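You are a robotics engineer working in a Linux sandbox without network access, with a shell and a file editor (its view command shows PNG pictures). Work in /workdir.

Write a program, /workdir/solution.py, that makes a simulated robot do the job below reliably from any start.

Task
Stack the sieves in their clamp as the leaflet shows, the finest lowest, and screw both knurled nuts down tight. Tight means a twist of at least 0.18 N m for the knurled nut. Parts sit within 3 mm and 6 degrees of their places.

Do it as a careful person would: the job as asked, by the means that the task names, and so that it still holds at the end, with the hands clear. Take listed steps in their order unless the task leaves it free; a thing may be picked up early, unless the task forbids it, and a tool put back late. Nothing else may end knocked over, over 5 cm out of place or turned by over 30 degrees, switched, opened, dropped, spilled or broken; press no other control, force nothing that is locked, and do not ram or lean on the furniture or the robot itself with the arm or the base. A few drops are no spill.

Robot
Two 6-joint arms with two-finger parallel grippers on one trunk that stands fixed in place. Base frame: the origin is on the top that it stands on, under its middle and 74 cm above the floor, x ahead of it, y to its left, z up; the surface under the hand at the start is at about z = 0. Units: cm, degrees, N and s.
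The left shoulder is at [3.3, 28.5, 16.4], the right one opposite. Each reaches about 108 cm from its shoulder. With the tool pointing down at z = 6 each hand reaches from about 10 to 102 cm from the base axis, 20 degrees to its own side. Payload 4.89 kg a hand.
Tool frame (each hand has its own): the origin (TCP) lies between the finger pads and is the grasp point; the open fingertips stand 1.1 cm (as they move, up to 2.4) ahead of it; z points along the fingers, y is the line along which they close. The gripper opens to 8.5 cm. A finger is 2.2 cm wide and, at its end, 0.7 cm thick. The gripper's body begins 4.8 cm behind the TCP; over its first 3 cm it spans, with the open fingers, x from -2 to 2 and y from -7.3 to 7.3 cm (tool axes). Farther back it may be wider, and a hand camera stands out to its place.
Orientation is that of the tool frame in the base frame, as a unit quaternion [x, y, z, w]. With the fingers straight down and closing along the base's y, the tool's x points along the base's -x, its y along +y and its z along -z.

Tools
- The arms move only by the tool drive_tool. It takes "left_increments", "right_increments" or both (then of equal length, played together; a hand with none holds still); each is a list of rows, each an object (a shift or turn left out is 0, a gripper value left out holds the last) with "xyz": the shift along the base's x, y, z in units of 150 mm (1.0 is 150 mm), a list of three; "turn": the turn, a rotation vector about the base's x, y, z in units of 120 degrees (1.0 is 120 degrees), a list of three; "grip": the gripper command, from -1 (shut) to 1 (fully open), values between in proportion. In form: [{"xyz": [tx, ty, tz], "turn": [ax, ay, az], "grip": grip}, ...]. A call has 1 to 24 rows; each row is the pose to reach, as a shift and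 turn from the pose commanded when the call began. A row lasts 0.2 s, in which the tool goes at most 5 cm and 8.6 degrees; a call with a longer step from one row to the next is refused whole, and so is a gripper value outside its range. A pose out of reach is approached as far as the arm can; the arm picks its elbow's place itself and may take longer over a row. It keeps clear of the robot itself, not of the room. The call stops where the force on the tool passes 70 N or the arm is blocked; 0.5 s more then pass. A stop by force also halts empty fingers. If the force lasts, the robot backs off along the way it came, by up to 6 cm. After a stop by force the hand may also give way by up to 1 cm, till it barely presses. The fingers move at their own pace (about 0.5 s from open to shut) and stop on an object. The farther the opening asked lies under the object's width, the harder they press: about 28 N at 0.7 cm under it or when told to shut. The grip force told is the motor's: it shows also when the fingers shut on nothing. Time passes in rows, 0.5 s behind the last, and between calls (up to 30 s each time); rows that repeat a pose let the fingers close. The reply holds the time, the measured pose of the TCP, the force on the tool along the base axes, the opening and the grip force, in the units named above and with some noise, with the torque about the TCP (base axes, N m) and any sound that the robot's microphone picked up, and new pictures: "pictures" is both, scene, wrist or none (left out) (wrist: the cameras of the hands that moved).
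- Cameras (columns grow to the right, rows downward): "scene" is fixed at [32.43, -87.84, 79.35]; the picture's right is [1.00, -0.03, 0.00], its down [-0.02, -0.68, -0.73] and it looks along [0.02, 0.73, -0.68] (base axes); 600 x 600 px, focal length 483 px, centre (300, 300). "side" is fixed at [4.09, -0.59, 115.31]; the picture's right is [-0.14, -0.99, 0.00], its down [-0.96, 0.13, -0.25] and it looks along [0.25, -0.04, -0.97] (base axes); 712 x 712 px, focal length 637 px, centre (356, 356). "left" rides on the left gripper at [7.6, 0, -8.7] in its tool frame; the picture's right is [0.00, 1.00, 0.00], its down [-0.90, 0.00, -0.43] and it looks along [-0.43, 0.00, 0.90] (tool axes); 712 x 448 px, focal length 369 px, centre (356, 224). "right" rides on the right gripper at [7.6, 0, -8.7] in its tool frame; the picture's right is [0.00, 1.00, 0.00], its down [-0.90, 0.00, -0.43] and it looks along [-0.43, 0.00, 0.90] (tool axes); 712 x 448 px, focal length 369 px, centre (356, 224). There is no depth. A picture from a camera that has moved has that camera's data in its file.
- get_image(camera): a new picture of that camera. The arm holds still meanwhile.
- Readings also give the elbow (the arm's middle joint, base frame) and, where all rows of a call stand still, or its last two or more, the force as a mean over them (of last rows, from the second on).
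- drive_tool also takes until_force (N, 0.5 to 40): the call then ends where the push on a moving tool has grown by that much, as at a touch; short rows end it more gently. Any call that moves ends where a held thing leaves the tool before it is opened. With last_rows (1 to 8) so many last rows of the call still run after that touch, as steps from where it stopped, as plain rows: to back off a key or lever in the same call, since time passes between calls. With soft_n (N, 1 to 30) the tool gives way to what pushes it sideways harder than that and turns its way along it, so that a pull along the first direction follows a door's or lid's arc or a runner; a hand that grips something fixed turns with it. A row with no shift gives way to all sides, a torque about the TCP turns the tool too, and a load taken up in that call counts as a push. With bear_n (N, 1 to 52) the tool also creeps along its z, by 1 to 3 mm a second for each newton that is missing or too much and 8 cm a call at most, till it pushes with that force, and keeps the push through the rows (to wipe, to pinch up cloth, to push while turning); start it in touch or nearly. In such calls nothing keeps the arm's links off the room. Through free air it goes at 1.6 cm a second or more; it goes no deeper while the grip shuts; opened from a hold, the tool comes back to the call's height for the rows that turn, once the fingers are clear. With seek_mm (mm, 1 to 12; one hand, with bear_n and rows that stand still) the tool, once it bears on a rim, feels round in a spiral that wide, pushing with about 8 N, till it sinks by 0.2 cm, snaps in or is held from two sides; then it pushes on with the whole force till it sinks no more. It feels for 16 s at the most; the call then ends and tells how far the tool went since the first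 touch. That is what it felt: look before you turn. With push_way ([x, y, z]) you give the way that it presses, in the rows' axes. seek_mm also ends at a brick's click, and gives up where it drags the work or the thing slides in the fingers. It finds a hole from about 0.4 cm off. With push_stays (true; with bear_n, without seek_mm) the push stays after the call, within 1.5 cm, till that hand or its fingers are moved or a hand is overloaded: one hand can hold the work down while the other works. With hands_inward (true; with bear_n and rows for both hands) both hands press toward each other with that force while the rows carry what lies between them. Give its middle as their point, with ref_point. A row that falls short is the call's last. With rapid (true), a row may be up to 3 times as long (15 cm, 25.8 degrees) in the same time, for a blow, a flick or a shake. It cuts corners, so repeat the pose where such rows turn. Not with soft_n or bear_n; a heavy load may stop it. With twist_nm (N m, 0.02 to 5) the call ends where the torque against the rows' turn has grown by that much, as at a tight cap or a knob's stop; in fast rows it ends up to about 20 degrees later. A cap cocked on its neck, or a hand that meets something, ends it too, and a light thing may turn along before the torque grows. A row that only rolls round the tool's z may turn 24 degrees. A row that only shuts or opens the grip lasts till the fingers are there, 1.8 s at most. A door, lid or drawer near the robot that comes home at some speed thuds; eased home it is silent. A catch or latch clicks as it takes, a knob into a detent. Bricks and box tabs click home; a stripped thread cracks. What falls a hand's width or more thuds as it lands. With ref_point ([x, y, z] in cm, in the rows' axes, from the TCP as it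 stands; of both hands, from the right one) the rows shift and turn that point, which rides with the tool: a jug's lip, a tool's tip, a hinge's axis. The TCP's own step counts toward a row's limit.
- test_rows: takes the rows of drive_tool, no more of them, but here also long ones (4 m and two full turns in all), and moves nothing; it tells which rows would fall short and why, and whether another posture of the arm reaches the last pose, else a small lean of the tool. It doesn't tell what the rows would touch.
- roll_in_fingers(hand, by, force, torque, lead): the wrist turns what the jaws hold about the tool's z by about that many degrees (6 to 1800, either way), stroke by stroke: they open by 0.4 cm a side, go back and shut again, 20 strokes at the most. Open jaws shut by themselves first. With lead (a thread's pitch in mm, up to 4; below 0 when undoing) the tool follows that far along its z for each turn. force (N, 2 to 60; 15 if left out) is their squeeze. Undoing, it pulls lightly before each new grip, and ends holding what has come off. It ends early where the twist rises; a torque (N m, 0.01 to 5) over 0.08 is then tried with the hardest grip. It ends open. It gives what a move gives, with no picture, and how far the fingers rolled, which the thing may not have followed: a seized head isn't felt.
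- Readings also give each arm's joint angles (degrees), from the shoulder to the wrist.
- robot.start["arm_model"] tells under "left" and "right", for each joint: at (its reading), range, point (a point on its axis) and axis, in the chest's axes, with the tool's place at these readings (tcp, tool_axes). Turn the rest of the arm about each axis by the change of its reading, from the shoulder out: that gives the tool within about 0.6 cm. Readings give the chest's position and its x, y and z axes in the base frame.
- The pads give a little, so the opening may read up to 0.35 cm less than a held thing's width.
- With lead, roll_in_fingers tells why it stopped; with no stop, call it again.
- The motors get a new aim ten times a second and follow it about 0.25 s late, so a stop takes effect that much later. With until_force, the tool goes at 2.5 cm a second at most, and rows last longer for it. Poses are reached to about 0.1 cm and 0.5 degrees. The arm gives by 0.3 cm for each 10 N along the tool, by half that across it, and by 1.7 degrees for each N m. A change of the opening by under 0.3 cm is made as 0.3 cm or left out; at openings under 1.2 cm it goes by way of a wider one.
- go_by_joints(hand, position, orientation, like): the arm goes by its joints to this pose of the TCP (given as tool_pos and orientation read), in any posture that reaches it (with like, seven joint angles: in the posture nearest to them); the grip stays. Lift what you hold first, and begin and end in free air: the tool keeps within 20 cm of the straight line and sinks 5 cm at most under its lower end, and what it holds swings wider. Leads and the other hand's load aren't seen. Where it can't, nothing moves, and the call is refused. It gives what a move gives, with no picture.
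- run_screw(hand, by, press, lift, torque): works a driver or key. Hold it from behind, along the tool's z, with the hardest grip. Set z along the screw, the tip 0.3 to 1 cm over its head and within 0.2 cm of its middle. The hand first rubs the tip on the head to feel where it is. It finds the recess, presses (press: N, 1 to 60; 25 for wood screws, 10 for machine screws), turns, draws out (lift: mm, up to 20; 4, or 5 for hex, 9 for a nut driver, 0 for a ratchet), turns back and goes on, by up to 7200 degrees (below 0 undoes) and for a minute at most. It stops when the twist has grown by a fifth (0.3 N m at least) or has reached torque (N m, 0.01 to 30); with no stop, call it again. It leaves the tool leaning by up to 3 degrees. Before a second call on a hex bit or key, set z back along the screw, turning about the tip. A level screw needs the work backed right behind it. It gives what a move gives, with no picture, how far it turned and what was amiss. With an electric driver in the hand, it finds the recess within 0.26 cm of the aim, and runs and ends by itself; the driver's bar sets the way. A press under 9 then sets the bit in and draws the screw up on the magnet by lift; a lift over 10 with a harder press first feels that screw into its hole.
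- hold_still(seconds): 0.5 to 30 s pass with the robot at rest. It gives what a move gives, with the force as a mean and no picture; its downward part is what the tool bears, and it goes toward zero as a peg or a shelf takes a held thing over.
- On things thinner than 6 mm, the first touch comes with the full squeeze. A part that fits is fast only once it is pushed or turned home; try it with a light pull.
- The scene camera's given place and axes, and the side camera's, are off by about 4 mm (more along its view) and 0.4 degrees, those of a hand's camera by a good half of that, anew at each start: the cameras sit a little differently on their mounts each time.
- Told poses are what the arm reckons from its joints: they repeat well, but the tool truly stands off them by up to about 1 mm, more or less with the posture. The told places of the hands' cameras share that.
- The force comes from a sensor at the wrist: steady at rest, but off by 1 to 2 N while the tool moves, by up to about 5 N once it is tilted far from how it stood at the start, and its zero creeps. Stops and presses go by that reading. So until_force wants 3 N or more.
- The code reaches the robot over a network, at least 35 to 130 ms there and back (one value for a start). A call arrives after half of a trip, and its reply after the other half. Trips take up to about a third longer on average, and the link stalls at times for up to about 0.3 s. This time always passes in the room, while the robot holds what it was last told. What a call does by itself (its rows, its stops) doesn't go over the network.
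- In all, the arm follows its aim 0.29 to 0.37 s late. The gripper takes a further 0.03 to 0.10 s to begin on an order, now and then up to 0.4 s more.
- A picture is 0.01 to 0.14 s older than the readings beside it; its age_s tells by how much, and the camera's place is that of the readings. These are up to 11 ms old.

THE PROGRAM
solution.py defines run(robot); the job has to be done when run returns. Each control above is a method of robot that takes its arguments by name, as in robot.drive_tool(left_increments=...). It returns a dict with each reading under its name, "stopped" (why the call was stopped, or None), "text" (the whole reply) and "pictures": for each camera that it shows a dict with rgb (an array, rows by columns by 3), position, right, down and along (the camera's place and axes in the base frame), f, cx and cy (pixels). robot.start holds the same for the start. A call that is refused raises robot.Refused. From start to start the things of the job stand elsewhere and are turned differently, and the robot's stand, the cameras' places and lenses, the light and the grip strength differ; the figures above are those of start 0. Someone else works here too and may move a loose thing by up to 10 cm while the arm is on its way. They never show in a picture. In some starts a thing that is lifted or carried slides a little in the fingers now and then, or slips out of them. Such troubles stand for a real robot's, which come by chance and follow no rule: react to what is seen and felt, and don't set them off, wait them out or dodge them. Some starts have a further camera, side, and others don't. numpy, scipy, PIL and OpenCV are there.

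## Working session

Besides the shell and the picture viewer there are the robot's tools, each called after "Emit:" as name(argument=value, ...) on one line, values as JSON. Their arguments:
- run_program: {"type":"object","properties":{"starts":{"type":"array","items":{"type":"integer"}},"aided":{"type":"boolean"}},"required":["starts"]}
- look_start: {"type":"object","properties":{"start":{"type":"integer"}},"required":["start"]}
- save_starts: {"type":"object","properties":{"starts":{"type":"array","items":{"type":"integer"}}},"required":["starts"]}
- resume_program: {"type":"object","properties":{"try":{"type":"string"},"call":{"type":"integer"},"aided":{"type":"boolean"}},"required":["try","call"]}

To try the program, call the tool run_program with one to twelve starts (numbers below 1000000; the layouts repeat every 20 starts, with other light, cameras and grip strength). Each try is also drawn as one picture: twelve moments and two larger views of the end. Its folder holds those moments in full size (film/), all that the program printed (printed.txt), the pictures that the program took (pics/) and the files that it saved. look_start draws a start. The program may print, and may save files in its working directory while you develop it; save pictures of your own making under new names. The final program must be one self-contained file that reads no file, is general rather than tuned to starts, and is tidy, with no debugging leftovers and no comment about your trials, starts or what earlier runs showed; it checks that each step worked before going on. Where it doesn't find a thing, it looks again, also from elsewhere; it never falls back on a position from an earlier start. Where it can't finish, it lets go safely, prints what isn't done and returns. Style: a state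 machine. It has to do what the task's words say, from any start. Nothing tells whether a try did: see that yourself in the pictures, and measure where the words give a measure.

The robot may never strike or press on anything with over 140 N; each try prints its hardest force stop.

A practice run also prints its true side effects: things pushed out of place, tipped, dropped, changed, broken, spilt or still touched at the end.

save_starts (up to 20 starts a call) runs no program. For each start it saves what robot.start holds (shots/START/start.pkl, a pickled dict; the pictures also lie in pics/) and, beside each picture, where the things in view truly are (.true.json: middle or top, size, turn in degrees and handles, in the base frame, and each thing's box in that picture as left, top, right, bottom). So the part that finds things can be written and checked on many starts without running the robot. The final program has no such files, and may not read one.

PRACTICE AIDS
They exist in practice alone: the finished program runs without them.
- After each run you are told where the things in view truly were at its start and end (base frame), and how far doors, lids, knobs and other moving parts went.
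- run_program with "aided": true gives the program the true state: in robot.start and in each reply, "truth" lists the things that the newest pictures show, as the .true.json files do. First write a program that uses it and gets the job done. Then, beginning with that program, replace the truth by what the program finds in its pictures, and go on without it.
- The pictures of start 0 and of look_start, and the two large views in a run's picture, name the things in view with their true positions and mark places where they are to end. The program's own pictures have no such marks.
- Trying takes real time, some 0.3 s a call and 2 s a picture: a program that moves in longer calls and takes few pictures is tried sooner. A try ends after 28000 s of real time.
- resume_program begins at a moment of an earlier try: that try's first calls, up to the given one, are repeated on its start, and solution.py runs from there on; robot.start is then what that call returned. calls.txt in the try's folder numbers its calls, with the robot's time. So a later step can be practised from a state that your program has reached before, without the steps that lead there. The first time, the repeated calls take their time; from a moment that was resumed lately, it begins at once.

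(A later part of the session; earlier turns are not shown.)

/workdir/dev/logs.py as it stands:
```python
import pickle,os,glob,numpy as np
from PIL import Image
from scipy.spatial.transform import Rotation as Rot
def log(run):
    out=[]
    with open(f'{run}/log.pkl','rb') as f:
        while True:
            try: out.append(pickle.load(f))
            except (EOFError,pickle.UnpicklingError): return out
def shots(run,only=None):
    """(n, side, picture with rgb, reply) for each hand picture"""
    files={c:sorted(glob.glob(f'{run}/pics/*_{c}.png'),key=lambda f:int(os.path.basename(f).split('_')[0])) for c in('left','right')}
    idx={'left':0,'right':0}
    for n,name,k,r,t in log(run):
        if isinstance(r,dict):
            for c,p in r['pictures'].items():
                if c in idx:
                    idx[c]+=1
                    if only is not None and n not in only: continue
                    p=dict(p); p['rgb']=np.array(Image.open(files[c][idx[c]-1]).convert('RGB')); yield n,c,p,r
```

```bash
cd /workdir && cat src/h_job.py dev/harness.py dev/env.py
```

```text
# ---------------------------------------------------------------- the job

MOST_SETBACKS, MOST_LOOKS = 12, 9  # for one step; before one grasp
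OVERVIEW = (("right", 38, -40), ("left", 38, 26), ("left", 40, 4), ("right", 40, -18))
FURTHER_VIEWS = (("right", 30, -18), ("right", 32, -56), ("right", 47, -36), ("left", 30, 14), ("left", 34, 48), ("left", 47, 20))


class Job:
    """A state machine: each state is a method that returns the next one."""

    def __init__(self, robot):
        self.link = Link(robot)
        self.arms = {side: Arm(self.link, side) for side in MIRROR}
        self.arms["left"].other, self.arms["right"].other = self.arms["right"], self.arms["left"]
        self.scene = Scene()
        self.planner = Planner(self.scene, list(self.arms.values()))
        self.move = self.view = None
        self.setbacks = self.looks = 0

    def run(self):
        state = self.rise
        while state:
            try:
                state = state()
            except Setback as why:
                print(f"setback: {why}")
                self.setbacks += 1
                if self.setbacks > MOST_SETBACKS:
                    raise Stuck(why) from None
                state = self.recover

    # moving about

    def travel(self, arm, goal, opening=None, look=False, onward=None):
        """Go to a pose, provided that the hand can also go onward from it."""
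        onward = goal if onward is None else onward
        way = arm.route(goal, self.scene.for_travel(arm), arm.tool() if opening is None else hand_balls(opening))
        if way is None or not arm.reaches([*way, onward], opening):
            self.planner.ruled_out.append((arm, onward))
            raise Setback(f"the {arm.side} arm has no free way")
        return arm.follow(way, opening, look)

    def park(self, arm):
        if norm(arm.pose()[:3] - parked(arm)[:3]) > 2:
            self.travel(arm, parked(arm), None if arm.load else OPEN)

    def overview(self, side, x, y):
        """A view straight down from high up; an arm's first one also shows how its camera sits."""
        arm = self.arms[side]
        if norm(arm.other.pose()[:2] - (x, y)) < 32:
            self.park(arm.other)
        view = self.travel(arm, pose((x, y, 37), 0, -25), OPEN, look=True)
        if arm.camera is NOMINAL:
            picture = self.link.readings["pictures"][side]
            camera, matched = fitted_camera(picture, view.table_colour())
            if matched < 0.6:
                raise Setback(f"the {side} camera does not show its fingers")
            arm.camera = camera
        return arm.view(self.link.readings)

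    # states: finding the parts

    def rise(self):
        for arm in self.arms.values():
            here = arm.pose()
            arm.follow([raised(here, max(37 - here[2], 0))], OPEN)
        return self.survey

    def survey(self):
        """Look the table over, from further places too while something is missing."""
        scene, views, sighted = self.scene, [], []
        kinds = list(dict.fromkeys(scene.to_do())) + ["clamp"] * (not scene.placed)
        for place in OVERVIEW + FURTHER_VIEWS:
            if len(views) >= len(OVERVIEW) and scene.clamp is not None and not scene.missing():
                break
            views.append(self.overview(*place))
            sighted += things_in(views[-1], kinds, *BENCH)
            if len(views) == len(OVERVIEW):
                scene.leaflet = leaflet_prisms(views)
            if len(views) >= len(OVERVIEW):
                scene.take_stock(sighted)
        if scene.clamp is None:
            raise Stuck("the clamp is not standing anywhere in view")
        return self.approach

    def search(self):
        """Look round the place where the part was, from higher up."""
        arm, part = self.move.arm, self.move.part
        here = arm.pose()
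        for height in (17, 30):
            view = arm.follow([raised(here, max(height - here[2], 0))], look=True)
            if part in self.scene.update(view, part.origin, 16):
                return self.approach
        self.scene.mirages.append(part.origin)
        return self.survey

    def approach(self):
        """Hover over the next part till a fresh look agrees with the plan."""
        scene = self.scene
        if scene.to_do()[0] not in [part.kind for part in scene.loose]:
            scene.loose = []
            raise Setback(f"no {scene.to_do()[0]} is in view")
        self.looks += 1
        if self.looks > MOST_LOOKS:
            raise Setback(f"the {scene.to_do()[0]} does not stay where it is seen")
        move = self.move = self.planner.next_move()
        self.park(move.arm.other)
        before = move.part.origin
        view = self.travel(move.arm, raised(move.pick, HOVER), SHAPES[move.part.kind].opening, True, move.pick)
        if move.part not in scene.update(view, before, 12):
            return self.search
        self.move = self.planner.next_move()
        change = near_heading(self.move.pick, move.pick) - move.pick
        same = self.move.arm is move.arm and norm(change[:3]) < 0.6 and norm(change[3:]) < 11
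        unread = move.part.kind in SIEVES and move.part.angle is None and self.move.place is not None
        return self.grasp if same and not (unread and len(move.part.blank) < 5) else self.approach

    # states: taking a part

    def grasp(self):
        arm, part, pick = self.move.arm, self.move.part, self.move.pick
        shape, outline = SHAPES[part.kind], OUTLINES[part.kind]
        touched, view = arm.feel([raised(pick, HOVER - 0.5), pick], 0.5, 5.0, look=True)
        fit = None if touched else fit_on_table(view, outline, part.origin, pick[3], 0.45)
        if touched or fit.found < 0.45 or norm(fit.origin - part.origin) > 0.35:
            arm.follow([raised(arm.pose(), pick[2] + HOVER - arm.pose()[2])])
            return self.approach
        pick = pick + [*(fit.origin - part.origin), 0, 0]
        arm.follow([pick])
        part.origin = fit.origin
        view = arm.grip(shape.width - 1.0, look=True)
        fit = refine(view, outline, part.origin, level_axes(pick[3]), (0.2, 0.2, 0, 0, 0, 0.3 * (part.kind == "bar")), (3, 2, 1.5))
        arm.load = Hold(part, (fit.origin - view.tcp) @ view.tool, view.tool.T @ fit.axes,
                        None if part.angle is None else part.angle - pick[3], fit.found)
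        if not arm.holds():
            raise Setback(f"the fingers missed the {part.kind}")
        self.read_label(arm, view)
        self.scene.loose.remove(part)
        self.looks = 0
        arm.follow([raised(pick, HOVER)])
        return self.set_aside if self.move.place is None else self.carry

    def read_label(self, arm, view):
        hold = arm.load
        if hold.part.kind in SIEVES:
            label = label_bearing(view, view.tcp + view.tool @ hold.offset, view.tool @ hold.axes)
            hold.angle = hold.angle if label is None else label

    def check_hold(self, arm, view):
        """Measure the part in the fingers again; returns whether it has slid."""
        hold = arm.load
        if not arm.holds():
            raise Setback(f"the {hold.part.kind} slipped out of the fingers")
        outline, origin, axes = OUTLINES[hold.part.kind], view.tcp + view.tool @ hold.offset, view.tool @ hold.axes
        fit = refine(view, outline, origin, axes, (0.1, 0.1, 0, 0, 0, 0), (3, 2, 1.5))
        slid = norm(fit.origin - origin) > 0.08 or fit.found < hold.found - 0.3
        if slid:
            shifts = grid(1.2, 0.1) @ np.array([axes[:, 0], axes[:, 2], axes[:, 1]])
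            starts = [best_shift(view, outline, origin, axes @ Rotation.from_euler("y", pitch, degrees=True).as_matrix(), shifts)
                      for pitch in (0, -8, 8, -16, 16)]
            fit = max((refine(view, outline, *start, (0.2, 0.05, 0.5, 0, 3, 0)) for start in starts), key=lambda f: f.found)
            hold.axes, hold.found = view.tool.T @ fit.axes, fit.found
        hold.offset = (fit.origin - view.tcp) @ view.tool
        return slid

    def set_aside(self):
        """Stand the held part on a free spot, from where it can be taken squarely."""
        arm = self.move.arm
        goal = self.planner.spot(arm)
        hold, part = arm.load, arm.load.part
        origin = goal[:3] + tool_axes(goal) @ hold.offset
        self.check_hold(arm, self.travel(arm, raised(goal, HOVER), look=True, onward=goal))
        goal = hold.hand_pose(origin, goal[3])
        arm.follow([raised(goal, HOVER), raised(goal, 3.2)])
        arm.feel([raised(goal, -0.4)], 0.25)
        arm.grip(SHAPES[part.kind].opening)
        arm.load = None
        part.origin, part.angle, part.blank = origin, None if hold.angle is None else hold.angle + goal[3], []
        part.set_aside += 1
        self.scene.loose.append(part)
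        arm.follow([raised(goal, HOVER)])
        if part.set_aside > 5:
            raise Setback(f"the {part.kind} cannot be taken as it is needed")
        return self.approach

    # states: fitting a part

    def place_heading(self):
        """The heading that has a sieve's label facing the front."""
        hold = self.move.arm.load
        if hold.part.kind in SIEVES and hold.angle is not None:
            return self.scene.front() - hold.angle
        if hold.part.kind == "bar":
            return self.move.heading + wrap(self.scene.clamp.angle - self.move.heading, 180)
        return self.move.heading

    def over_seat(self, z):
        move = self.move
        return move.arm.load.hand_pose(self.scene.seat(move.part.kind, move.place, z), self.place_heading())

    def carry(self):
        """Bring the part over the clamp and measure both; the bar waits to one side, to leave the studs in view."""
        arm, kind = self.move.arm, self.move.part.kind
        for _ in range(3):
            goal = self.over_seat(ENTRY)
            goal[:3] += 4.0 * unit(goal[3] + 90) * (kind == "bar")
            view = self.travel(arm, goal, look=True, onward=self.over_seat(SEATS[kind]))
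            self.check_hold(arm, view)
            if self.scene.refit_clamp(view, arm.load) < 0.7:
                cost = self.planner.clamp_cost(arm, arm.load, self.move.place, [self.place_heading()])
                if not np.isfinite(cost[0]) or abs(arm.load.tilt) > (2.5 if kind == "nut" else 12):
                    return self.set_aside
                self.view = view
                return self.lower if kind in STACK else self.thread
        raise Setback("the clamp does not stay where it is seen")

    def lower(self):
        """Go down between the posts and seat the part on the stack."""
        arm, kind = self.move.arm, self.move.part.kind
        view = arm.follow([self.over_seat(ENTRY), self.over_seat(SEATS[kind] + 2.0)], look=True)
        self.check_hold(arm, view)
        self.scene.refit_clamp(view, arm.load)
        self.settle(self.over_seat(SEATS[kind]), 1.6)
        return self.release

    def thread(self):
        """Pass the part's hole, or the bar's two, over the stud."""
        arm, kind = self.move.arm, self.move.part.kind
        tip = self.scene.seat(kind, 0, STUD_TOP) if kind == "bar" else self.scene.stud(self.view, self.move.place, arm.load)
        low = NUT_START if kind == "nut" else SEATS[kind]
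        goal = arm.load.hand_pose(at_height(tip, low), self.place_heading())
        arm.follow([raised(goal, ENTRY - low), raised(goal, STUD_TOP + 0.7 - low)])
        self.settle(goal, STUD_TOP + 0.6 - low)
        return self.screw if kind == "nut" else self.release

    def settle(self, goal, lead_in):
        """Lower the part by feel till it is home."""
        arm = self.move.arm
        arm.feel([raised(goal, lead_in), raised(goal, -0.5)], 0.2)
        if arm.holds() and arm.pose()[2] > goal[2] + 0.3:
            arm.seek(8, 4)
            arm.feel([raised(arm.pose(), goal[2] - 0.5 - arm.pose()[2])], 0.2)
        if not arm.holds():
            raise Setback(f"the {self.move.part.kind} slipped out of the fingers")
        if arm.pose()[2] > goal[2] + 0.3:
            raise Setback(f"the {self.move.part.kind} does not go home")

    def screw(self):
        arm = self.move.arm
        for _ in range(5):
            reply = self.link.call("roll_in_fingers", hand=arm.side, by=1800, lead=THREAD, torque=TWIST)
            if reply["stopped"]:
                break
        else:
            arm.load = None
            raise Setback("the nut does not get tight")
        return self.release

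    def release(self):
        """Let go, and see that the part sits in its place."""
        arm, kind, x = self.move.arm, self.move.part.kind, self.move.place
        arm.grip(SHAPES[kind].opening)
        arm.load = None
        view = arm.follow([raised(arm.pose(), 3.5)], look=True)
        seat, axes = self.scene.seat(kind, x), level_axes(self.scene.clamp.angle)
        fit = refine(view, OUTLINES[kind], *best_shift(view, OUTLINES[kind], seat, axes, grid(0.45, 0.15)), (0.3, 0.3, 0.3, 3, 3, 1))
        self.check = (fit.origin - seat, np.degrees(np.arccos(fit.axes[2, 2])), fit.found)
        self.scene.placed.append((kind, x))
        self.setbacks = 0
        here = arm.pose()
        arm.follow([raised(here, max(ENTRY + 2.6 - here[2], 0))])
        return self.approach if self.scene.to_do() else self.finish

    def recover(self):
        """Back out of whatever went wrong and take the step up again."""
        self.looks = 0
        for arm in self.arms.values():
            if arm.load and not arm.holds():
                arm.grip(SHAPES[arm.load.part.kind].opening)
                arm.load = None
            here = arm.pose()
            arm.follow([raised(here, max(ENTRY + 3.8 - here[2], 0))])
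        if any(arm.load for arm in self.arms.values()):
            return self.set_aside
        return self.survey if self.scene.clamp is None or self.scene.missing() else self.approach

    def finish(self):
        for arm in self.arms.values():
            self.park(arm)
        print("done: the sieves are stacked and both nuts are tight")


def run(robot):
    job = Job(robot)
    try:
        job.run()
    except Stuck as why:
        print(f"stopped: {why}; not done: {', '.join(job.scene.to_do())}")


# ================= development harness (not part of the final program)
import pickle as _pickle, time as _time, traceback as _tb
np.set_printoptions(precision=2,suppress=True,linewidth=200)
_R=[None]
class _Recorder:
    def __init__(s, robot, limit):
        s._r=robot; s._t0=_time.time(); s._limit=limit; s._hard=0; s._t=0
        s.Refused=robot.Refused; s.start=robot.start; s._n=0
        s._f=open('log.pkl','wb'); s._dump('start',{},robot.start); s._g=open('trace.txt','w'); s._s=open('states.pkl','wb')
    def _dump(s,name,k,r):
        if isinstance(r,dict):
            r=dict(r); r['pictures']={c:{a:b for a,b in p.items() if a!='rgb'} for c,p in (r.get('pictures') or {}).items()}
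        _pickle.dump((s._n,name,k,r,_time.time()-s._t0),s._f); s._f.flush()
    def note(s,*a):
        print(f'[{s._n} {s._t:.0f}s]',*a,file=s._g,flush=True)
    def __getattr__(s,name):
        f=getattr(s._r,name)
        def call(**k):
            if _time.time()-s._t0>s._limit or s._hard>5: raise SystemExit('guard')
            s._n+=1
            try: r=f(**k)
            except s._r.Refused as e:
                s._dump(name,k,'REFUSED '+str(e)); s.note('REFUSED',e); raise
            s._dump(name,k,r); s._t=r.get('time_s',s._t)
            if r.get('stopped') and 'as much as was asked' not in r['stopped']: s.note('   stop:',r['stopped'][:90])
            if name=='test_rows' and 'short' in r['text']: s.note('   test:',r['text'][:150])
            if r.get('stopped') and 'limit' in r['stopped']: s._hard+=1
            return r
        return call
def _plain(o):
    if isinstance(o,Arm): return dict(side=o.side,load=_plain(o.load),camera=_plain(o.camera))
    if isinstance(o,(list,tuple)): return [_plain(x) for x in o]
    if isinstance(o,(Part,Hold,Move,Fit,Scene,Camera)): return {k:_plain(v) for k,v in vars(o).items()}
    return o
def _trace(name):
    f=getattr(Job,name)
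    def g(self):
        R=_R[0]; m=self.move
        R.note(name.upper(),(self.scene.to_do() or ['-'])[0], '' if m is None or name not in('grasp',) else f'{m.arm.side} pick {m.pick} place {m.place} {m.heading} part {m.part.origin} {m.part.angle}')
        _pickle.dump((R._n,name,_plain(self.scene),_plain(m),{k:_plain(a) for k,a in self.arms.items()}),R._s); R._s.flush()
        try: return f(self)
        except Setback as e: R.note('SETBACK',e); raise
    setattr(Job,name,g)
if _QUICK:
    Job.screw=lambda self: self.release
for _n in _STATES:
    if hasattr(Job,_n): _trace(_n)
def _spy(cls,name,show):
    f=getattr(cls,name,None)
    if f is None: return
    def g(self,*a,**k):
        r=f(self,*a,**k)
        try: _R[0].note('   '+name,show(self,r,*a))
        except Exception as e: _R[0].note('   '+name,'spy failed',e)
        return r
    setattr(cls,name,g)
def _f(f): return f'{f.origin} a{f.angle:.1f} tilt{np.degrees(np.arccos(min(1,f.axes[2,2]))):.1f} v{f.in_view:.2f} f{f.found:.2f}'
_spy(Scene,'refit_clamp',lambda s,r,*a:f'{r:.2f} {_f(s.clamp)}')
_spy(Scene,'stud',lambda s,r,v,x,*a:f'{r-at_height(s.seat("bar",x,STUD_TOP),0)}')
_spy(Scene,'take_stock',lambda s,r,*a:f'missing {s.missing()} '+' '.join(f'{p.kind}:{p.merit:.2f}' for p in s.loose))
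_spy(Job,'check_hold',lambda s,r,arm,*a:f'{r} {arm.load.offset} tilt {arm.load.tilt:.1f} f{arm.load.found:.2f} a {arm.load.angle} w {arm.reading("grip_width")}')
_spy(Arm,'feel',lambda s,r,way,*a:f'{r[0]} dz {s.pose()[2]-way[-1][2]:.2f} F {s.reading("wrist_force")}')
_spy(Arm,'seek',lambda s,r,*a:[l for l in s.link.readings['text'].split(chr(10)) if 'went' in l])
_spy(Job,'release',lambda s,r,*a:s.check)
_run=run
def run(robot):
    rec=_R[0]=_Recorder(robot,_LIMIT)
    try: _run(rec)
    except SystemExit as e: print('EXIT',e)
    except Exception: print(_tb.format_exc()[-900:])
    print('real %d s, sim %d s, %d calls'%(_time.time()-rec._t0,rec._t,rec._n))
import sys,os,glob,time; sys.path[:0]=['/workdir','/workdir/dev']
from logs import *; from mont import mont; from truth import truth,start
for _f in sorted(glob.glob('/workdir/src/*.py')): exec(compile(open(_f).read(),_f,'exec'))
np.set_printoptions(precision=2,suppress=True,linewidth=170)
def mkview(c,p,r,mount=None):
    return View(p,mount or NOMINAL,np.array(r[c+'_tool_pos']),Rotation.from_quat(r[c+'_orientation']).as_matrix(),r[c+'_grip_width'])
def key(n):
    if n=='sieve clamp': return 'clamp'
    for k in SHAPES:
        if k in n.split(): return k
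def draw(view,items,box=None,zoom=3):
    im=view.rgb.astype(np.uint8); x0,y0,x1,y1=box or (0,0,712,448); x0=max(0,int(x0));y0=max(0,int(y0))
    im=cv2.resize(im[y0:int(y1),x0:int(x1)],None,fx=zoom,fy=zoom,interpolation=cv2.INTER_CUBIC)
    for shape,f in items:
        o=shape((view.eye-f.origin)@f.axes); _,px,n=projected(view,o,f.origin,f.axes)
        for q,k in zip(px,o[:,6]): cv2.circle(im,tuple(np.round((q+0.5-[x0,y0])*zoom-0.5).astype(int).tolist()),1,[(255,0,0),(0,255,255),(255,0,255)][int(k)],-1)
    return im
DATA=sorted(glob.glob('/workdir/runs/00[78]_*'))
def dataset():
    """per run: list of (n,side,view,truth things)"""
    for run in DATA:
        S=list(shots(run)); M={}
        for c in('left','right'):
            n,cc,p,r=[x for x in S if x[1]==c and x[3][c+'_tool_pos'][0]<40 and x[0]>0][0]; M[c]=fitted_camera(p,mkview(c,p,r).table_colour())[0]
        yield run,[(n,c,mkview(c,p,r,M[c]),r['truth']) for n,c,p,r in S if n>0]
def origin_of(t): return at_height(t['centre'],t['foot_top_z'][0])


def states(run):
    out=[]
    with open(f'{run}/states.pkl','rb') as f:
        while True:
            try: out.append(pickle.load(f))
            except (EOFError,pickle.UnpicklingError): return out
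def _part(d): return Part(**{k:v for k,v in d.items() if k in Part.__dataclass_fields__})
def restore(run,n,name=None):
    """the job as it stood at the last state that began at or before call n"""
    S=[s for s in states(run) if s[0]<=n and name in (None,s[1])][-1]; L={x[0]:x[3] for x in log(run)}
    class R: start=[L[i] for i in range(S[0]+1) if isinstance(L[i],dict) and 'time_s' in L[i]][-1]
    job=Job(R); sc=job.scene
    for k,v in S[2].items(): setattr(sc,k,v)
    sc.clamp=Fit(**sc.clamp) if sc.clamp else None; sc.loose=[_part(d) for d in sc.loose]; sc.placed=[tuple(p) for p in sc.placed]
    for side,d in S[4].items():
        a=job.arms[side]; a.camera=Camera(**d['camera'])
        if d['load']: a.load=Hold(**{**d['load'],'part':_part(d['load']['part'])})
    if S[3]:
        m=dict(S[3]); m['arm']=job.arms[m['arm']['side']]; m['part']=m['arm'].load.part if m['arm'].load else next((p for p in sc.loose if norm(p.origin-m['part']['origin'])<1e-6),_part(m['part'])); job.move=Move(**m)
    return job
def view_at(run,n,job=None):
    (k,c,p,r),=list(shots(run,[n]))[:1]
    job=job or restore(run,n)
    return mkview(c,p,r,job.arms[c].camera)
def true_scene(s):
    T=truth(s); sc=Scene(); cl=[t for t in T if t['name']=='sieve clamp'][0]
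    sc.clamp=Fit(at_height(cl['centre'],0),level_axes(float(cl['yaw'])))
    sc.loose=[Part(key(t['name']),at_height(t['centre'],0),float(t['yaw']) if key(t['name'])=='bar' else t['yaw']-90. if key(t['name']) in SIEVES else None,1.0) for t in T if key(t['name']) not in (None,'clamp')]
    lf=[t for t in T if t['name']=='leaflet'][0]; a=lf['yaw']+90.; foot=at_height(lf['centre'],0)-unit(a)*LEAFLET_DEPTH/2
    steps=(0,1.2,2.4,4,6,9,12,15.3)
    sc.leaflet=[prism(foot+unit(a)*(p+LEAFLET_DEPTH)/2,0.8+1.73*q,0,((LEAFLET_DEPTH-p)/2,LEAFLET_HALF+0.7),a) for p,q in zip(steps,steps[1:])]
    return sc
```

View /workdir/start0/pics/000_scene.png

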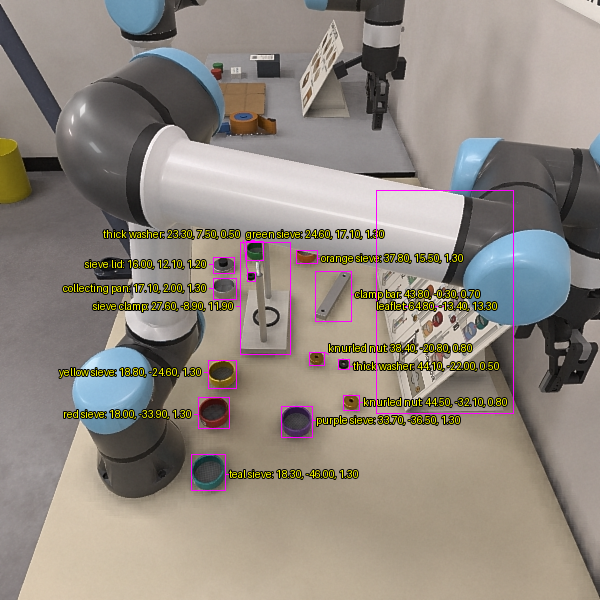

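```bash
cd /workdir && cat runs/011_start53/trace.txt | cut -c1-190 | tail -150; cat dev/logs.py
```

```text
[283 661s]    check_hold False [-0.03  0.05  2.68] tilt 0.1 f0.54 a 0.0 w 2.59
[283 661s]    refit_clamp 0.19 [ 24.   -10.64  -0.  ] a-93.8 tilt0.1 v0.35 f0.77
[283 661s] THREAD bar 
[285 665s]    feel True dz 3.72 F [-1.4, 0.1, -2.3]
[286 673s]    stop: stopped in row 2 (right hand): it sank and bears again, or is held from two sides; the com
[286 673s]    seek ['the right tool went since the first touch: [-0.07, -0.12, -0.19]']
[287 674s]    feel True dz 3.06 F [-2.0, 0.5, -0.2]
[287 674s] SETBACK the bar does not go home
[287 674s] RECOVER bar 
[288 676s]    stop: stopped in row 3 (right hand): the held thing left the tool; the commanded pose is now the
[288 676s] SETBACK the right arm was stopped: stopped in row 3 (right hand): the held thing left the tool; the commanded pose is now the measured one
[288 676s] RECOVER bar 
[291 680s] SURVEY bar 
[301 699s]    take_stock missing [] washer:2.28 washer:1.86 nut:1.57 nut:1.03 bar:0.22
[301 699s] APPROACH bar 
[305 707s] SEARCH bar 
[307 711s] SURVEY bar 
[317 728s]    take_stock missing ['bar'] washer:2.33 washer:1.91 nut:1.54 nut:0.84
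[319 731s]    take_stock missing ['bar'] washer:2.83 washer:2.39 nut:1.85 nut:1.05
[321 735s]    take_stock missing ['bar'] washer:2.83 washer:2.80 nut:2.11 nut:1.05
[323 739s]    take_stock missing ['bar'] washer:3.31 washer:3.27 nut:2.41 nut:1.67
[325 743s]    take_stock missing ['bar'] washer:3.54 washer:3.31 nut:2.70 nut:1.67
[327 747s]    take_stock missing ['bar'] washer:3.54 washer:3.31 nut:2.70 nut:1.67
[329 750s]    take_stock missing ['bar'] washer:4.02 washer:3.81 nut:3.02 nut:1.67
[329 750s] APPROACH bar 
[329 750s] SETBACK no bar is in view
[329 750s] RECOVER bar 
[331 754s] SURVEY bar 
[341 770s]    take_stock missing ['bar'] washer:2.22 washer:2.21 nut:1.59 nut:0.89
[343 772s]    take_stock missing ['bar'] washer:2.72 washer:2.70 nut:1.89 nut:1.12
[345 776s]    take_stock missing ['bar'] washer:3.03 washer:2.72 nut:2.16 nut:1.12
[347 780s]    take_stock missing ['bar'] washer:3.52 washer:3.14 nut:2.45 nut:1.73
[349 784s]    take_stock missing ['bar'] washer:3.79 washer:3.14 nut:2.79 nut:1.73
[351 788s]    take_stock missing ['bar'] washer:3.79 washer:3.14 nut:2.79 nut:1.73
[353 791s]    take_stock missing ['bar'] washer:4.25 washer:3.63 nut:3.13 nut:1.73
[353 791s] APPROACH bar 
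[353 791s] SETBACK no bar is in view
[353 791s] RECOVER bar 
[355 795s] SURVEY bar 
[365 810s]    take_stock missing ['bar'] washer:2.27 washer:1.94 nut:1.59 nut:0.90
[367 813s]    take_stock missing ['bar'] washer:2.75 washer:2.44 nut:1.91 nut:1.13
[369 817s]    take_stock missing ['bar'] washer:2.78 washer:2.75 nut:2.17 nut:1.13
[371 820s]    take_stock missing ['bar'] washer:3.26 washer:3.22 nut:2.51 nut:1.70
[373 825s]    take_stock missing ['bar'] washer:3.26 washer:3.22 nut:2.82 nut:1.70
[375 828s]    take_stock missing ['bar'] washer:3.26 washer:3.22 nut:2.82 nut:1.70
[377 832s]    take_stock missing ['bar'] washer:3.74 washer:3.73 nut:3.09 nut:1.70
[377 832s] APPROACH bar 
[377 832s] SETBACK no bar is in view
[377 832s] RECOVER bar 
[379 835s] SURVEY bar 
[389 851s]    take_stock missing ['bar'] washer:2.16 washer:1.91 nut:1.55 nut:1.20
[391 854s]    take_stock missing ['bar'] washer:2.64 washer:2.41 nut:1.98 nut:1.44
[393 858s]    take_stock missing ['bar'] washer:2.72 washer:2.64 nut:2.23 nut:1.44
[395 861s]    take_stock missing ['bar'] washer:3.21 washer:3.02 nut:2.51 nut:2.02
[397 865s]    take_stock missing ['bar'] washer:3.47 washer:3.02 nut:2.83 nut:2.02
[399 869s]    take_stock missing ['bar'] washer:3.47 washer:3.02 nut:2.83 nut:2.02
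[401 873s]    take_stock missing ['bar'] washer:3.97 washer:3.53 nut:3.20 nut:2.02
[401 873s] APPROACH bar 
[401 873s] SETBACK no bar is in view
[401 873s] RECOVER bar 
[403 876s] SURVEY bar 
[413 891s]    take_stock missing ['bar'] washer:2.29 washer:1.85 nut:1.60 nut:0.90
[415 894s]    take_stock missing ['bar'] washer:2.72 washer:2.37 nut:1.93 nut:1.13
[417 898s]    take_stock missing ['bar'] washer:2.72 washer:2.71 nut:2.20 nut:1.13
[419 901s]    take_stock missing ['bar'] washer:3.19 washer:3.11 nut:2.51 nut:1.74
[421 906s]    take_stock missing ['bar'] washer:3.48 washer:3.11 nut:2.89 nut:1.74
[423 909s]    take_stock missing ['bar'] washer:3.48 washer:3.11 nut:2.89 nut:1.74
[425 913s]    take_stock missing ['bar'] washer:3.98 washer:3.58 nut:3.25 nut:1.74
[425 913s] APPROACH bar 
[425 913s] SETBACK no bar is in view
[425 913s] RECOVER bar 
[427 916s] SURVEY bar 
[437 932s]    take_stock missing [] washer:2.30 washer:1.88 nut:1.58 nut:0.91 bar:0.19
[437 932s] APPROACH bar 
[441 939s] SEARCH bar 
[443 943s] SURVEY bar 
[453 960s]    take_stock missing ['bar'] washer:2.20 washer:1.92 nut:1.58 nut:0.83
[455 963s]    take_stock missing ['bar'] washer:2.72 washer:2.38 nut:1.91 nut:1.02
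[457 967s]    take_stock missing ['bar'] washer:2.72 washer:2.67 nut:2.17 nut:1.02
[459 971s]    take_stock missing ['bar'] washer:3.17 washer:3.08 nut:2.47 nut:1.65
[461 975s]    take_stock missing ['bar'] washer:3.34 washer:3.17 nut:2.78 nut:1.65
[463 978s]    take_stock missing ['bar'] washer:3.34 washer:3.17 nut:2.78 nut:1.65
[465 982s]    take_stock missing ['bar'] washer:3.77 washer:3.67 nut:3.12 nut:1.65
[465 982s] APPROACH bar 
[465 982s] SETBACK no bar is in view
[465 982s] RECOVER bar 
[467 985s] SURVEY bar 
[477 1001s]    take_stock missing ['bar'] washer:2.35 washer:2.15 nut:1.56 nut:0.86
[479 1004s]    take_stock missing ['bar'] washer:2.84 washer:2.64 nut:1.88 nut:1.05
[481 1008s]    take_stock missing ['bar'] washer:2.94 washer:2.84 nut:2.12 nut:1.05
[483 1011s]    take_stock missing ['bar'] washer:3.42 washer:3.35 nut:2.40 nut:1.69
[485 1015s]    take_stock missing ['bar'] washer:3.73 washer:3.35 nut:2.68 nut:1.69
[487 1019s]    take_stock missing ['bar'] washer:3.73 washer:3.35 nut:2.68 nut:1.69
[489 1022s]    take_stock missing ['bar'] washer:4.23 washer:3.84 nut:3.04 nut:1.69
[489 1022s] APPROACH bar 
[489 1022s] SETBACK no bar is in view
[489 1022s] RECOVER bar 
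[491 1026s] SURVEY bar 
[501 1041s]    take_stock missing ['bar'] washer:2.36 washer:2.22 nut:1.55 nut:1.07
[503 1044s]    take_stock missing ['bar'] washer:2.87 washer:2.70 nut:1.87 nut:1.27
[505 1048s]    take_stock missing ['bar'] washer:3.09 washer:2.87 nut:2.13 nut:1.27
[507 1051s]    take_stock missing ['bar'] washer:3.57 washer:3.26 nut:2.46 nut:1.80
[509 1056s]    take_stock missing ['bar'] washer:3.85 washer:3.26 nut:2.74 nut:1.80
[511 1059s]    take_stock missing ['bar'] washer:3.85 washer:3.26 nut:2.74 nut:1.80
[513 1063s]    take_stock missing ['bar'] washer:4.31 washer:3.76 nut:3.10 nut:1.80
[513 1063s] APPROACH bar 
[513 1063s] SETBACK no bar is in view
[513 1063s] RECOVER bar 
[515 1066s] SURVEY bar 
[525 1082s]    take_stock missing ['bar'] washer:2.23 washer:1.91 nut:1.57 nut:0.91
[527 1085s]    take_stock missing ['bar'] washer:2.73 washer:2.41 nut:1.92 nut:1.16
[529 1088s]    take_stock missing ['bar'] washer:2.73 washer:2.72 nut:2.18 nut:1.16
[531 1092s]    take_stock missing ['bar'] washer:3.21 washer:3.19 nut:2.49 nut:1.77
[533 1096s]    take_stock missing ['bar'] washer:3.46 washer:3.19 nut:2.77 nut:1.77
[535 1100s]    take_stock missing ['bar'] washer:3.46 washer:3.19 nut:2.77 nut:1.77
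[537 1103s]    take_stock missing [] washer:3.92 washer:3.67 nut:3.14 nut:1.77 bar:0.20
[537 1103s] APPROACH bar 
[541 1111s] SEARCH bar 
[543 1115s] SURVEY bar 
[553 1132s]    take_stock missing ['bar'] washer:2.25 washer:1.95 nut:1.55 nut:0.84
[555 1135s]    take_stock missing ['bar'] washer:2.76 washer:2.44 nut:1.88 nut:1.06
[557 1139s]    take_stock missing ['bar'] washer:2.79 washer:2.76 nut:2.13 nut:1.06
[559 1142s]    take_stock missing ['bar'] washer:3.28 washer:3.19 nut:2.43 nut:1.69
[561 1146s]    take_stock missing ['bar'] washer:3.57 washer:3.19 nut:2.74 nut:1.69
[563 1150s]    take_stock missing ['bar'] washer:3.57 washer:3.19 nut:2.74 nut:1.69
[565 1154s]    take_stock missing ['bar'] washer:4.07 washer:3.67 nut:3.12 nut:1.69
[565 1154s] APPROACH bar 
[565 1154s] SETBACK no bar is in view
[565 1154s] RECOVER bar 
[567 1157s] SURVEY bar 
[577 1172s]    take_stock missing ['bar'] washer:2.34 washer:1.92 nut:1.58 nut:0.94
[579 1175s]    take_stock missing ['bar'] washer:2.84 washer:2.42 nut:1.91 nut:1.16
[581 1179s]    take_stock missing ['bar'] washer:2.84 washer:2.74 nut:2.15 nut:1.16
[583 1183s]    take_stock missing ['bar'] washer:3.25 washer:3.23 nut:2.46 nut:1.77
[585 1187s]    take_stock missing ['bar'] washer:3.52 washer:3.25 nut:2.75 nut:1.77
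[587 1191s]    take_stock missing ['bar'] washer:3.52 washer:3.25 nut:2.75 nut:1.77
[589 1194s]    take_stock missing ['bar'] washer:3.96 washer:3.71 nut:3.12 nut:1.77
[589 1194s] APPROACH bar 
[589 1194s] SETBACK no bar is in view
[589 1194s] RECOVER bar 
[591 1198s] SURVEY bar 
[601 1213s]    take_stock missing ['bar'] washer:2.29 washer:1.91 nut:1.56 nut:0.88
[603 1216s]    take_stock missing ['bar'] washer:2.80 washer:2.39 nut:1.91 nut:1.12
[605 1220s]    take_stock missing ['bar'] washer:2.80 washer:2.74 nut:2.15 nut:1.12
[607 1224s]    take_stock missing ['bar'] washer:3.26 washer:3.23 nut:2.44 nut:1.70
[609 1228s]    take_stock missing ['bar'] washer:3.54 washer:3.26 nut:2.73 nut:1.70
[611 1232s]    take_stock missing ['bar'] washer:3.54 washer:3.26 nut:2.73 nut:1.70
[613 1236s]    take_stock missing ['bar'] washer:4.02 washer:3.71 nut:3.12 nut:1.70
[613 1236s] APPROACH bar 
[613 1236s] SETBACK no bar is in view
import pickle,os,glob,numpy as np
from PIL import Image
from scipy.spatial.transform import Rotation as Rot
def log(run):
    out=[]
    with open(f'{run}/log.pkl','rb') as f:
        while True:
            try: out.append(pickle.load(f))
            except (EOFError,pickle.UnpicklingError): return out
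def shots(run,only=None):
    """(n, side, picture with rgb, reply) for each hand picture"""
    files={c:sorted(glob.glob(f'{run}/pics/*_{c}.png'),key=lambda f:int(os.path.basename(f).split('_')[0])) for c in('left','right')}
    idx={'left':0,'right':0}
    for n,name,k,r,t in log(run):
        if isinstance(r,dict):
            for c,p in r['pictures'].items():
                if c in idx:
                    idx[c]+=1
                    if only is not None and n not in only: continue
                    p=dict(p); p['rgb']=np.array(Image.open(files[c][idx[c]-1]).convert('RGB')); yield n,c,p,r
```

```bash
cd /workdir && ls runs/011_start53 runs/011_start53/pics | head -30; cat runs/011_start53/printed.txt; free -m; nproc
```

```text
runs/011_start53:
calls.txt
film
film.png
log.pkl
pics
printed.txt
solution.py
states.pkl
trace.txt

runs/011_start53/pics:
000_left.json
000_left.png
000_right.json
000_right.png
000_scene.json
000_scene.png
000_side.json
000_side.png
004_right.json
004_right.png
007_left.json
007_left.png
009_left.json
009_left.png
014_right.json
014_right.png
019_left.json
019_left.png
setback: the clamp does not show where it should
setback: the clamp does not show where it should
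setback: the clamp does not show where it should
setback: the clamp does not show where it should
setback: the bar does not go home
setback: the right arm was stopped: stopped in row 3 (right hand): the held thing left the tool; the commanded pose is now the measured one
setback: no bar is in view
setback: no bar is in view
setback: no bar is in view
setback: no bar is in view
setback: no bar is in view
setback: no bar is in view
setback: no bar is in view
setback: no bar is in view
setback: no bar is in view
setback: no bar is in view
setback: no bar is in view
stopped: no bar is in view; not done: bar, washer, washer, nut, nut
real 1660 s, sim 1235 s, 613 calls
               total        used        free      shared  buff/cache   available
Mem:            3984         354        3511          13         341        3630
Swap:              0           0           0
2
```

```bash
cd /workdir && cat runs/011_start45/trace.txt | cut -c1-170 | sed -n '1,45p;150,260p'
```

```text
[0 0s] RISE pan 
[2 3s] SURVEY pan 
[12 18s]    take_stock missing [] washer:2.27 yellow:2.06 nut:2.04 bar:1.94 red:1.79 teal:1.55 purple:1.55 lid:1.48 orange:1.48 washer:1.45 blue:1.38 green:1.31 pan:1.31 
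[12 18s] APPROACH pan 
[16 26s] GRASP pan left pick [ 14.6   15.42   2.99 340.     0.  ] place 0.0 -49.167560964198856 part [14.6  15.42  0.  ] None
[17 30s]    feel False dz 0.09 F [0.3, -0.3, 0.1]
[20 34s] CARRY pan 
[22 37s]    check_hold False [-0.    0.    2.99] tilt 0.0 f0.69 a None w 5.59
[22 37s]    refit_clamp 0.08 [28.23 -1.25 -0.  ] a-94.4 tilt0.2 v0.84 f0.90
[22 37s] LOWER pan 
[23 40s]    check_hold False [-0.    0.    2.99] tilt 0.0 f0.69 a None w 5.59
[23 40s]    refit_clamp 0.04 [28.26 -1.27 -0.  ] a-94.3 tilt0.1 v0.33 f0.63
[24 42s]    feel True dz 0.89 F [1.7, 0.3, -0.8]
[25 56s]    stop: stopped in row 2 (left hand): it sank and bears again, or is held from two sides; the comm
[25 56s]    seek ['the left tool went since the first touch: [0.16, -0.03, -0.39]']
[26 56s]    feel False dz 0.11 F [0.0, 0.3, 2.1]
[26 56s] RELEASE pan 
[29 61s]    release (array([ 0.1 , -0.06, -0.18]), np.float64(0.08570130338833053), np.float64(0.7098765432098766))
[29 61s] APPROACH purple 
[33 68s] GRASP purple right pick [ 33.32 -29.87   2.99  35.     0.  ] place 0.0 30.68773403264079 part [ 33.32 -29.87   0.  ] 180.0
[34 72s]    feel False dz 0.00 F [0.1, 0.3, 0.5]
[37 75s] CARRY purple 
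[39 79s]    check_hold False [0.03 0.01 3.01] tilt -0.2 f0.99 a 145.0 w 5.47
[39 79s]    refit_clamp 0.16 [28.43 -1.31 -0.  ] a-94.2 tilt0.1 v0.81 f0.88
[39 79s] LOWER purple 
[40 82s]    check_hold False [0.02 0.01 3.01] tilt -0.2 f0.99 a 145.0 w 5.47
[40 82s]    refit_clamp 0.08 [28.37 -1.37 -0.  ] a-93.6 tilt0.0 v0.43 f0.59
[41 85s]    feel True dz 0.54 F [-0.3, 0.5, 0.7]
[41 85s] RELEASE purple 
[44 90s]    release (array([0.02, 0.01, 0.12]), np.float64(0.42226727926228413), np.float64(0.9813084112149533))
[44 90s] APPROACH blue 
[48 96s] APPROACH blue 
[50 99s] GRASP blue left pick [ 34.71  34.98   2.99 -57.     0.  ] place 0.0 -38.64673787985281 part [34.71 34.98  0.  ] 158.0
[51 102s]    feel False dz 0.02 F [0.1, -0.3, 0.3]
[54 106s] CARRY blue 
[56 110s]    check_hold False [-0.05  0.    3.01] tilt -0.4 f1.00 a 214.0 w 5.47
[56 110s]    refit_clamp 0.08 [28.23 -1.3  -0.  ] a-94.3 tilt0.2 v0.83 f0.83
[56 110s] LOWER blue 
[57 112s]    check_hold False [-0.06 -0.    3.01] tilt -0.4 f1.00 a 214.0 w 5.47
[57 112s]    refit_clamp 0.03 [28.33 -1.28 -0.  ] a-94.1 tilt0.1 v0.46 f0.88
[58 116s]    feel True dz 0.56 F [0.5, -0.2, 1.0]
[58 116s] RELEASE blue 
[61 120s]    release (array([ 0.04, -0.08, -0.04]), np.float64(0.45748700703257966), np.float64(0.8691588785046729))
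[61 120s] APPROACH teal 
[65 128s] GRASP teal right pick [ 24.64 -34.96   3.14  30.   -15.  ] place None None part [ 24.4 -35.1   0. ] None
[213 479s]    seek ['the left tool went since the first touch: [0.12, -0.13, -0.04]']
[214 480s]    feel True dz 0.49 F [-0.2, 0.0, -1.7]
[214 480s] RELEASE bar 
[217 485s]    release (array([ 0.15, -0.03, -0.05]), np.float64(0.95736927573606), np.float64(0.8046875))
[217 485s] APPROACH washer 
[221 494s] GRASP washer right pick [ 30.71 -18.77   2.66   0.     0.  ] place 7.0 39.95385267806492 part [ 30.71 -18.77   0.  ] None
[222 498s]    feel False dz 0.06 F [-0.3, 0.4, 0.4]
[225 503s] CARRY washer 
[227 507s]    check_hold False [0.04 0.01 2.61] tilt 0.0 f0.95 a None w 2.2
[227 507s]    refit_clamp 0.16 [28.43 -1.27  0.  ] a-94.2 tilt0.1 v0.74 f0.75
[227 507s] THREAD washer 
[227 507s]    stud [0. 0. 0.]
[229 511s]    feel True dz 2.49 F [-0.8, 0.7, 0.8]
[230 515s]    stop: stopped in row 2 (right hand): it sank and bears again, or is held from two sides; the com
[230 515s]    seek ['the right tool went since the first touch: [-0.06, -0.03, -1.9]']
[231 516s]    feel True dz 0.50 F [-0.2, 1.3, 0.6]
[231 516s] RELEASE washer 
[234 521s]    release (array([-0.02, -0.03,  0.07]), np.float64(0.912500315794498), np.float64(0.9642857142857143))
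[234 521s] APPROACH washer 
[238 529s] GRASP washer left pick [25.86 17.37  2.66  0.    0.  ] place -7.0 -39.21983544261947 part [25.86 17.37  0.  ] None
[239 533s]    feel False dz 0.06 F [0.0, -0.6, 0.4]
[242 537s] CARRY washer 
[244 542s]    check_hold False [0.06 0.   2.61] tilt 0.2 f1.00 a None w 2.17
[244 542s]    refit_clamp 0.13 [28.22 -1.34 -0.  ] a-94.4 tilt0.3 v0.83 f0.89
[244 542s] THREAD washer 
[244 542s]    stud [0. 0. 0.]
[246 548s]    feel True dz 0.54 F [-0.3, -0.1, 0.5]
[246 548s] RELEASE washer 
[249 552s]    release (array([ 0.01,  0.03, -0.01]), np.float64(0.39321836229999235), np.float64(0.9821428571428571))
[249 552s] APPROACH nut 
[253 561s] GRASP nut right pick [ 49.74 -17.23   2.72   0.     0.  ] place 7.0 35.64292445913311 part [ 49.74 -17.23   0.  ] None
[254 565s]    feel False dz -0.03 F [-0.2, 0.6, 0.2]
[257 570s] CARRY nut 
[259 574s]    check_hold False [-0.08  0.03  2.73] tilt 0.1 f0.88 a None w 2.93
[259 574s]    refit_clamp 0.09 [28.39 -1.3   0.  ] a-94.2 tilt0.1 v0.75 f0.80
[259 574s] THREAD nut 
[259 574s]    stud [0. 0. 0.]
[261 578s]    feel True dz 0.43 F [-0.6, 0.7, 0.3]
[261 578s] SCREW nut 
[261 578s] RELEASE nut 
[264 583s]    release (array([0.02, 0.02, 0.64]), np.float64(0.6547368924937176), np.float64(1.0))
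[264 583s] APPROACH nut 
[266 586s] GRASP nut right pick [37.82 -9.17  2.72 35.    0.  ] place -7.0 50.83357069733741 part [37.82 -9.17  0.  ] None
[267 590s]    feel False dz -0.06 F [-0.1, 1.0, 0.3]
[270 595s] CARRY nut 
[272 598s]    check_hold False [0.02 0.02 2.72] tilt -0.1 f0.92 a None w 2.89
[272 598s]    refit_clamp 0.08 [28.41 -1.31 -0.  ] a-94.5 tilt0.2 v0.66 f0.88
[272 598s] THREAD nut 
[272 598s]    stud [0. 0. 0.]
[274 603s]    feel True dz 0.46 F [-0.3, 5.2, -2.1]
[274 603s] SCREW nut 
[274 603s] RELEASE nut 
[277 608s]    release (array([-0.04,  0.03,  0.65]), np.float64(0.7208237590641747), np.float64(0.96875))
[277 608s] FINISH - 
```

```bash
cd /workdir && python - <<'E'
exec(open('dev/env.py').read())
L=log('runs/009_start3')
for n,name,k,r,t in L:
    if name=='roll_in_fingers':
        print(n,k,round(t)); print(r['text'][:1500]); print('STOP',r['stopped']); print([x for x in r.keys()]); print()
E
grep -h -c SETBACK runs/011_*/trace.txt; grep -h SETBACK runs/011_*/trace.txt | cut -d']' -f2 | sort | uniq -c
```

```text
195 {'hand': 'right', 'by': 1800, 'lead': 1.25, 'torque': 0.28} 939
time_s: 526.1
left_tool_pos: [46.02, 55.02, 36.96]
left_orientation: [0.003, 1.0, 0.0, 0.001]
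left_wrist_force: [-0.8, -0.1, 0.5]
left_mean force: [-0.91, -0.21, 0.61]
left_moment: [0.02, -0.12, -0.01]
left_grip_width: 8.51
left_grip_force: 0.1
left_joint angles: [-36.6, -12.5, 0.0, 97.7, 85.3, 89.9, -36.9]
left_elbow: [-0.99, 35.89, 57.88]
right_tool_pos: [22.39, -20.2, 25.9]
right_orientation: [0.889, 0.459, -0.005, -0.004]
right_wrist_force: [0.0, 0.5, -0.5]
right_mean force: [0.06, 0.41, -0.46]
right_moment: [-0.02, -0.01, -0.01]
right_grip_width: 4.36
right_grip_force: 0.0
right_joint angles: [23.2, -36.5, 0.0, 127.0, 89.9, 89.6, 148.6]
right_elbow: [-17.51, -51.31, 50.59]
chest position: [-0.01, 0.01, 16.38]
chest axes: [[1.0, 0.0, 0.0], [0.0, 1.0, 0.0], [0.0, 0.0, 1.0]]
fingers rolled: 1050.0
strokes: 7
STOP None
['stopped', 'text', 'time_s', 'left_tool_pos', 'left_orientation', 'left_wrist_force', 'left_mean force', 'left_moment', 'left_grip_width', 'left_grip_force', 'left_joint angles', 'left_elbow', 'right_tool_pos', 'right_orientation', 'right_wrist_force', 'right_mean force', 'right_moment', 'right_grip_width', 'right_grip_force', 'right_joint angles', 'right_elbow', 'chest position', 'chest axes', 'fingers rolled', 'strokes', 'truth', 'pictures']

196 {'hand': 'right', 'by': 1800, 'lead': 1.25, 'torque': 0.28} 1164
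time_s: 588.1
left_tool_pos: [46.02, 55.02, 36.96]
left_orientation: [0.003, 1.0, 0.0, 0.001]
left_wrist_force: [-1.0, -0.3, 0.8]
left_mean force: [-0.94, -0.14, 0.61]
left_moment: [0.05, -0.16, -0.01]
left_grip_width: 8.51
left_grip_force: 0.0
left_joint angles: [-36.6, -12.5, 0.0, 97.7, 85.3, 89.9, -36.9]
left_elbow: [-0.99, 35.89, 57.88]
right_tool_pos: [22.4, -20.17, 25.62]
right_orientation: [0.887, 0.461, 0.001, -0.002]
right_wrist_force: [0.0, -0.1, -0.1]
right_mean force: [0.07, -0.21, -0.13]
right_moment: [0.07, -0.01, -0.02]
right_grip_width: 4.36
right_grip_force: 0.1
right_joint angles: [23.4, -36.8, 0.0, 127.7, 90.9, 89.8, 148.6]
right_elbow: [-17.7, -51.49, 50.39]
chest position: [-0.01, 0.01, 16.38]
chest axes: [[1.0, 0.0, 0.0], [0.0, 1.0, 0.0], [0.0, 0.0, 1.0]]
fingers rolled: 900.0
strokes: 6
STOP None
['stopped', 'text', 'time_s', 'left_tool_pos', 'left_orientation', 'left_wrist_force', 'left_mean force', 'left_moment', 'left_grip_width', 'left_grip_force', 'left_joint angles', 'left_elbow', 'right_tool_pos', 'right_orientation', 'right_wrist_force', 'right_mean force', 'right_moment', 'right_grip_width', 'right_grip_force', 'right_joint angles', 'right_elbow', 'chest position', 'chest axes', 'fingers rolled', 'strokes', 'truth', 'pictures']

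197 {'hand': 'right', 'by': 1800, 'lead': 1.25, 'torque': 0.28} 1268
time_s: 621.8
left_tool_pos: [46.02, 55.02, 36.96]
left_orientation: [0.003, 1.0, 0.0, 0.001]
left_wrist_force: [-1.1, -0.2, 0.5]
left_mean force: [-0.97, -0.12, 0.62]
left_moment: [0.02, -0.16, 0.0]
left_grip_width: 8.51
left_grip_force: 0.1
left_joint angles: [-36.6, -12.5, 0.0, 97.7, 85.3, 89.9, -36.9]
left_elbow: [-0.99, 35.89, 57.88]
right_tool_pos: [22.37, -20.23, 25.54]
right_orientation: [-0.089, 0.996, 0.002, -0.002]
right_wrist_force: [0.4, -0.4, -0.2]
right_mean force: [0.22, -0.2, -0.19]
right_moment: [0.1, 0.05, -0.01]
right_grip_width: 4.25
right_grip_force: 0.0
right_joint angles: [23.3, -36.8, 0.0, 127.8, 90.8, 89.7, 13.1]
right_elbow: [-17.69, -51.38, 50.4]
chest position: [-0.01, 0.01, 16.38]
chest axes: [[1.0, 0.0, 0.0], [0.0, 1.0, 0.0], [0.0, 0.0, 1.0]]
fingers rolled: 200.0
strokes: 4
stopped: the twist at the wrist rose to the torque asked for
STOP the twist at the wrist rose to the torque asked for
['stopped', 'text', 'time_s', 'left_tool_pos', 'left_orientation', 'left_wrist_force', 'left_mean force', 'left_moment', 'left_grip_width', 'left_grip_force', 'left_joint angles', 'left_elbow', 'right_tool_pos', 'right_orientation', 'right_wrist_force', 'right_mean force', 'right_moment', 'right_grip_width', 'right_grip_force', 'right_joint angles', 'right_elbow', 'chest position', 'chest axes', 'fingers rolled', 'strokes', 'truth', 'pictures']

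209 {'hand': 'right', 'by': 1800, 'lead': 1.25, 'torque': 0.28} 1555
time_s: 708.2
left_tool_pos: [46.02, 55.02, 36.96]
left_orientation: [0.003, 1.0, 0.0, 0.001]
left_wrist_force: [-0.8, -0.2, 0.4]
left_mean force: [-0.74, -0.27, 0.38]
left_moment: [0.03, -0.11, -0.01]
left_grip_width: 8.51
left_grip_force: 0.1
left_joint angles: [-36.6, -12.5, 0.0, 97.7, 85.3, 89.9, -36.9]
left_elbow: [-0.99, 35.89, 57.88]
right_tool_pos: [30.54, -8.87, 26.01]
right_orientation: [0.847, 0.532, -0.007, 0.001]
right_wrist_force: [0.0, 0.1, -0.1]
right_mean force: [0.24, 0.03, -0.01]
right_moment: [0.02, 0.01, -0.02]
right_grip_width: 4.25
right_grip_force: 0.0
right_joint angles: [34.6, -12.3, 0.0, 113.5, 100.3, 90.1, 150.4]
right_elbow: [-1.9, -46.61, 57.91]
chest position: [-0.01, 0.01, 16.38]
chest axes: [[1.0, 0.0, 0.0], [0.0, 1.0, 0.0], [0.0, 0.0, 1.0]]
fingers rolled: 1050.0
strokes: 7
STOP None
['stopped', 'text', 'time_s', 'left_tool_pos', 'left_orientation', 'left_wrist_force', 'left_mean force', 'left_moment', 'left_grip_width', 'left_grip_force', 'left_joint angles', 'left_elbow', 'right_tool_pos', 'right_orientation', 'right_wrist_force', 'right_mean force', 'right_moment', 'right_grip_width', 'right_grip_force', 'right_joint angles', 'right_elbow', 'chest position', 'chest axes', 'fingers rolled', 'strokes', 'truth', 'pictures']

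0
1
0
0
13
0
1
0
0
13
0
17
     11  SETBACK no bar is in view
      3  SETBACK no green is in view
      1  SETBACK the bar does not go home
      4  SETBACK the clamp does not show where it should
      9  SETBACK the green lies out of reach
      1  SETBACK the left arm was stopped: stopped in row 3 (left hand): the held thing left the tool; the commanded pose is now the measured one
      1  SETBACK the left arm was stopped: stopped in row 8 (left hand): the held thing left the tool; the commanded pose is now the measured one
      1  SETBACK the pan does not go home
     12  SETBACK the pan lies out of reach
      1  SETBACK the right arm was stopped: stopped in row 3 (right hand): the held thing left the tool; the commanded pose is now the measured one
      1  SETBACK the right hand fell short of its pose
```

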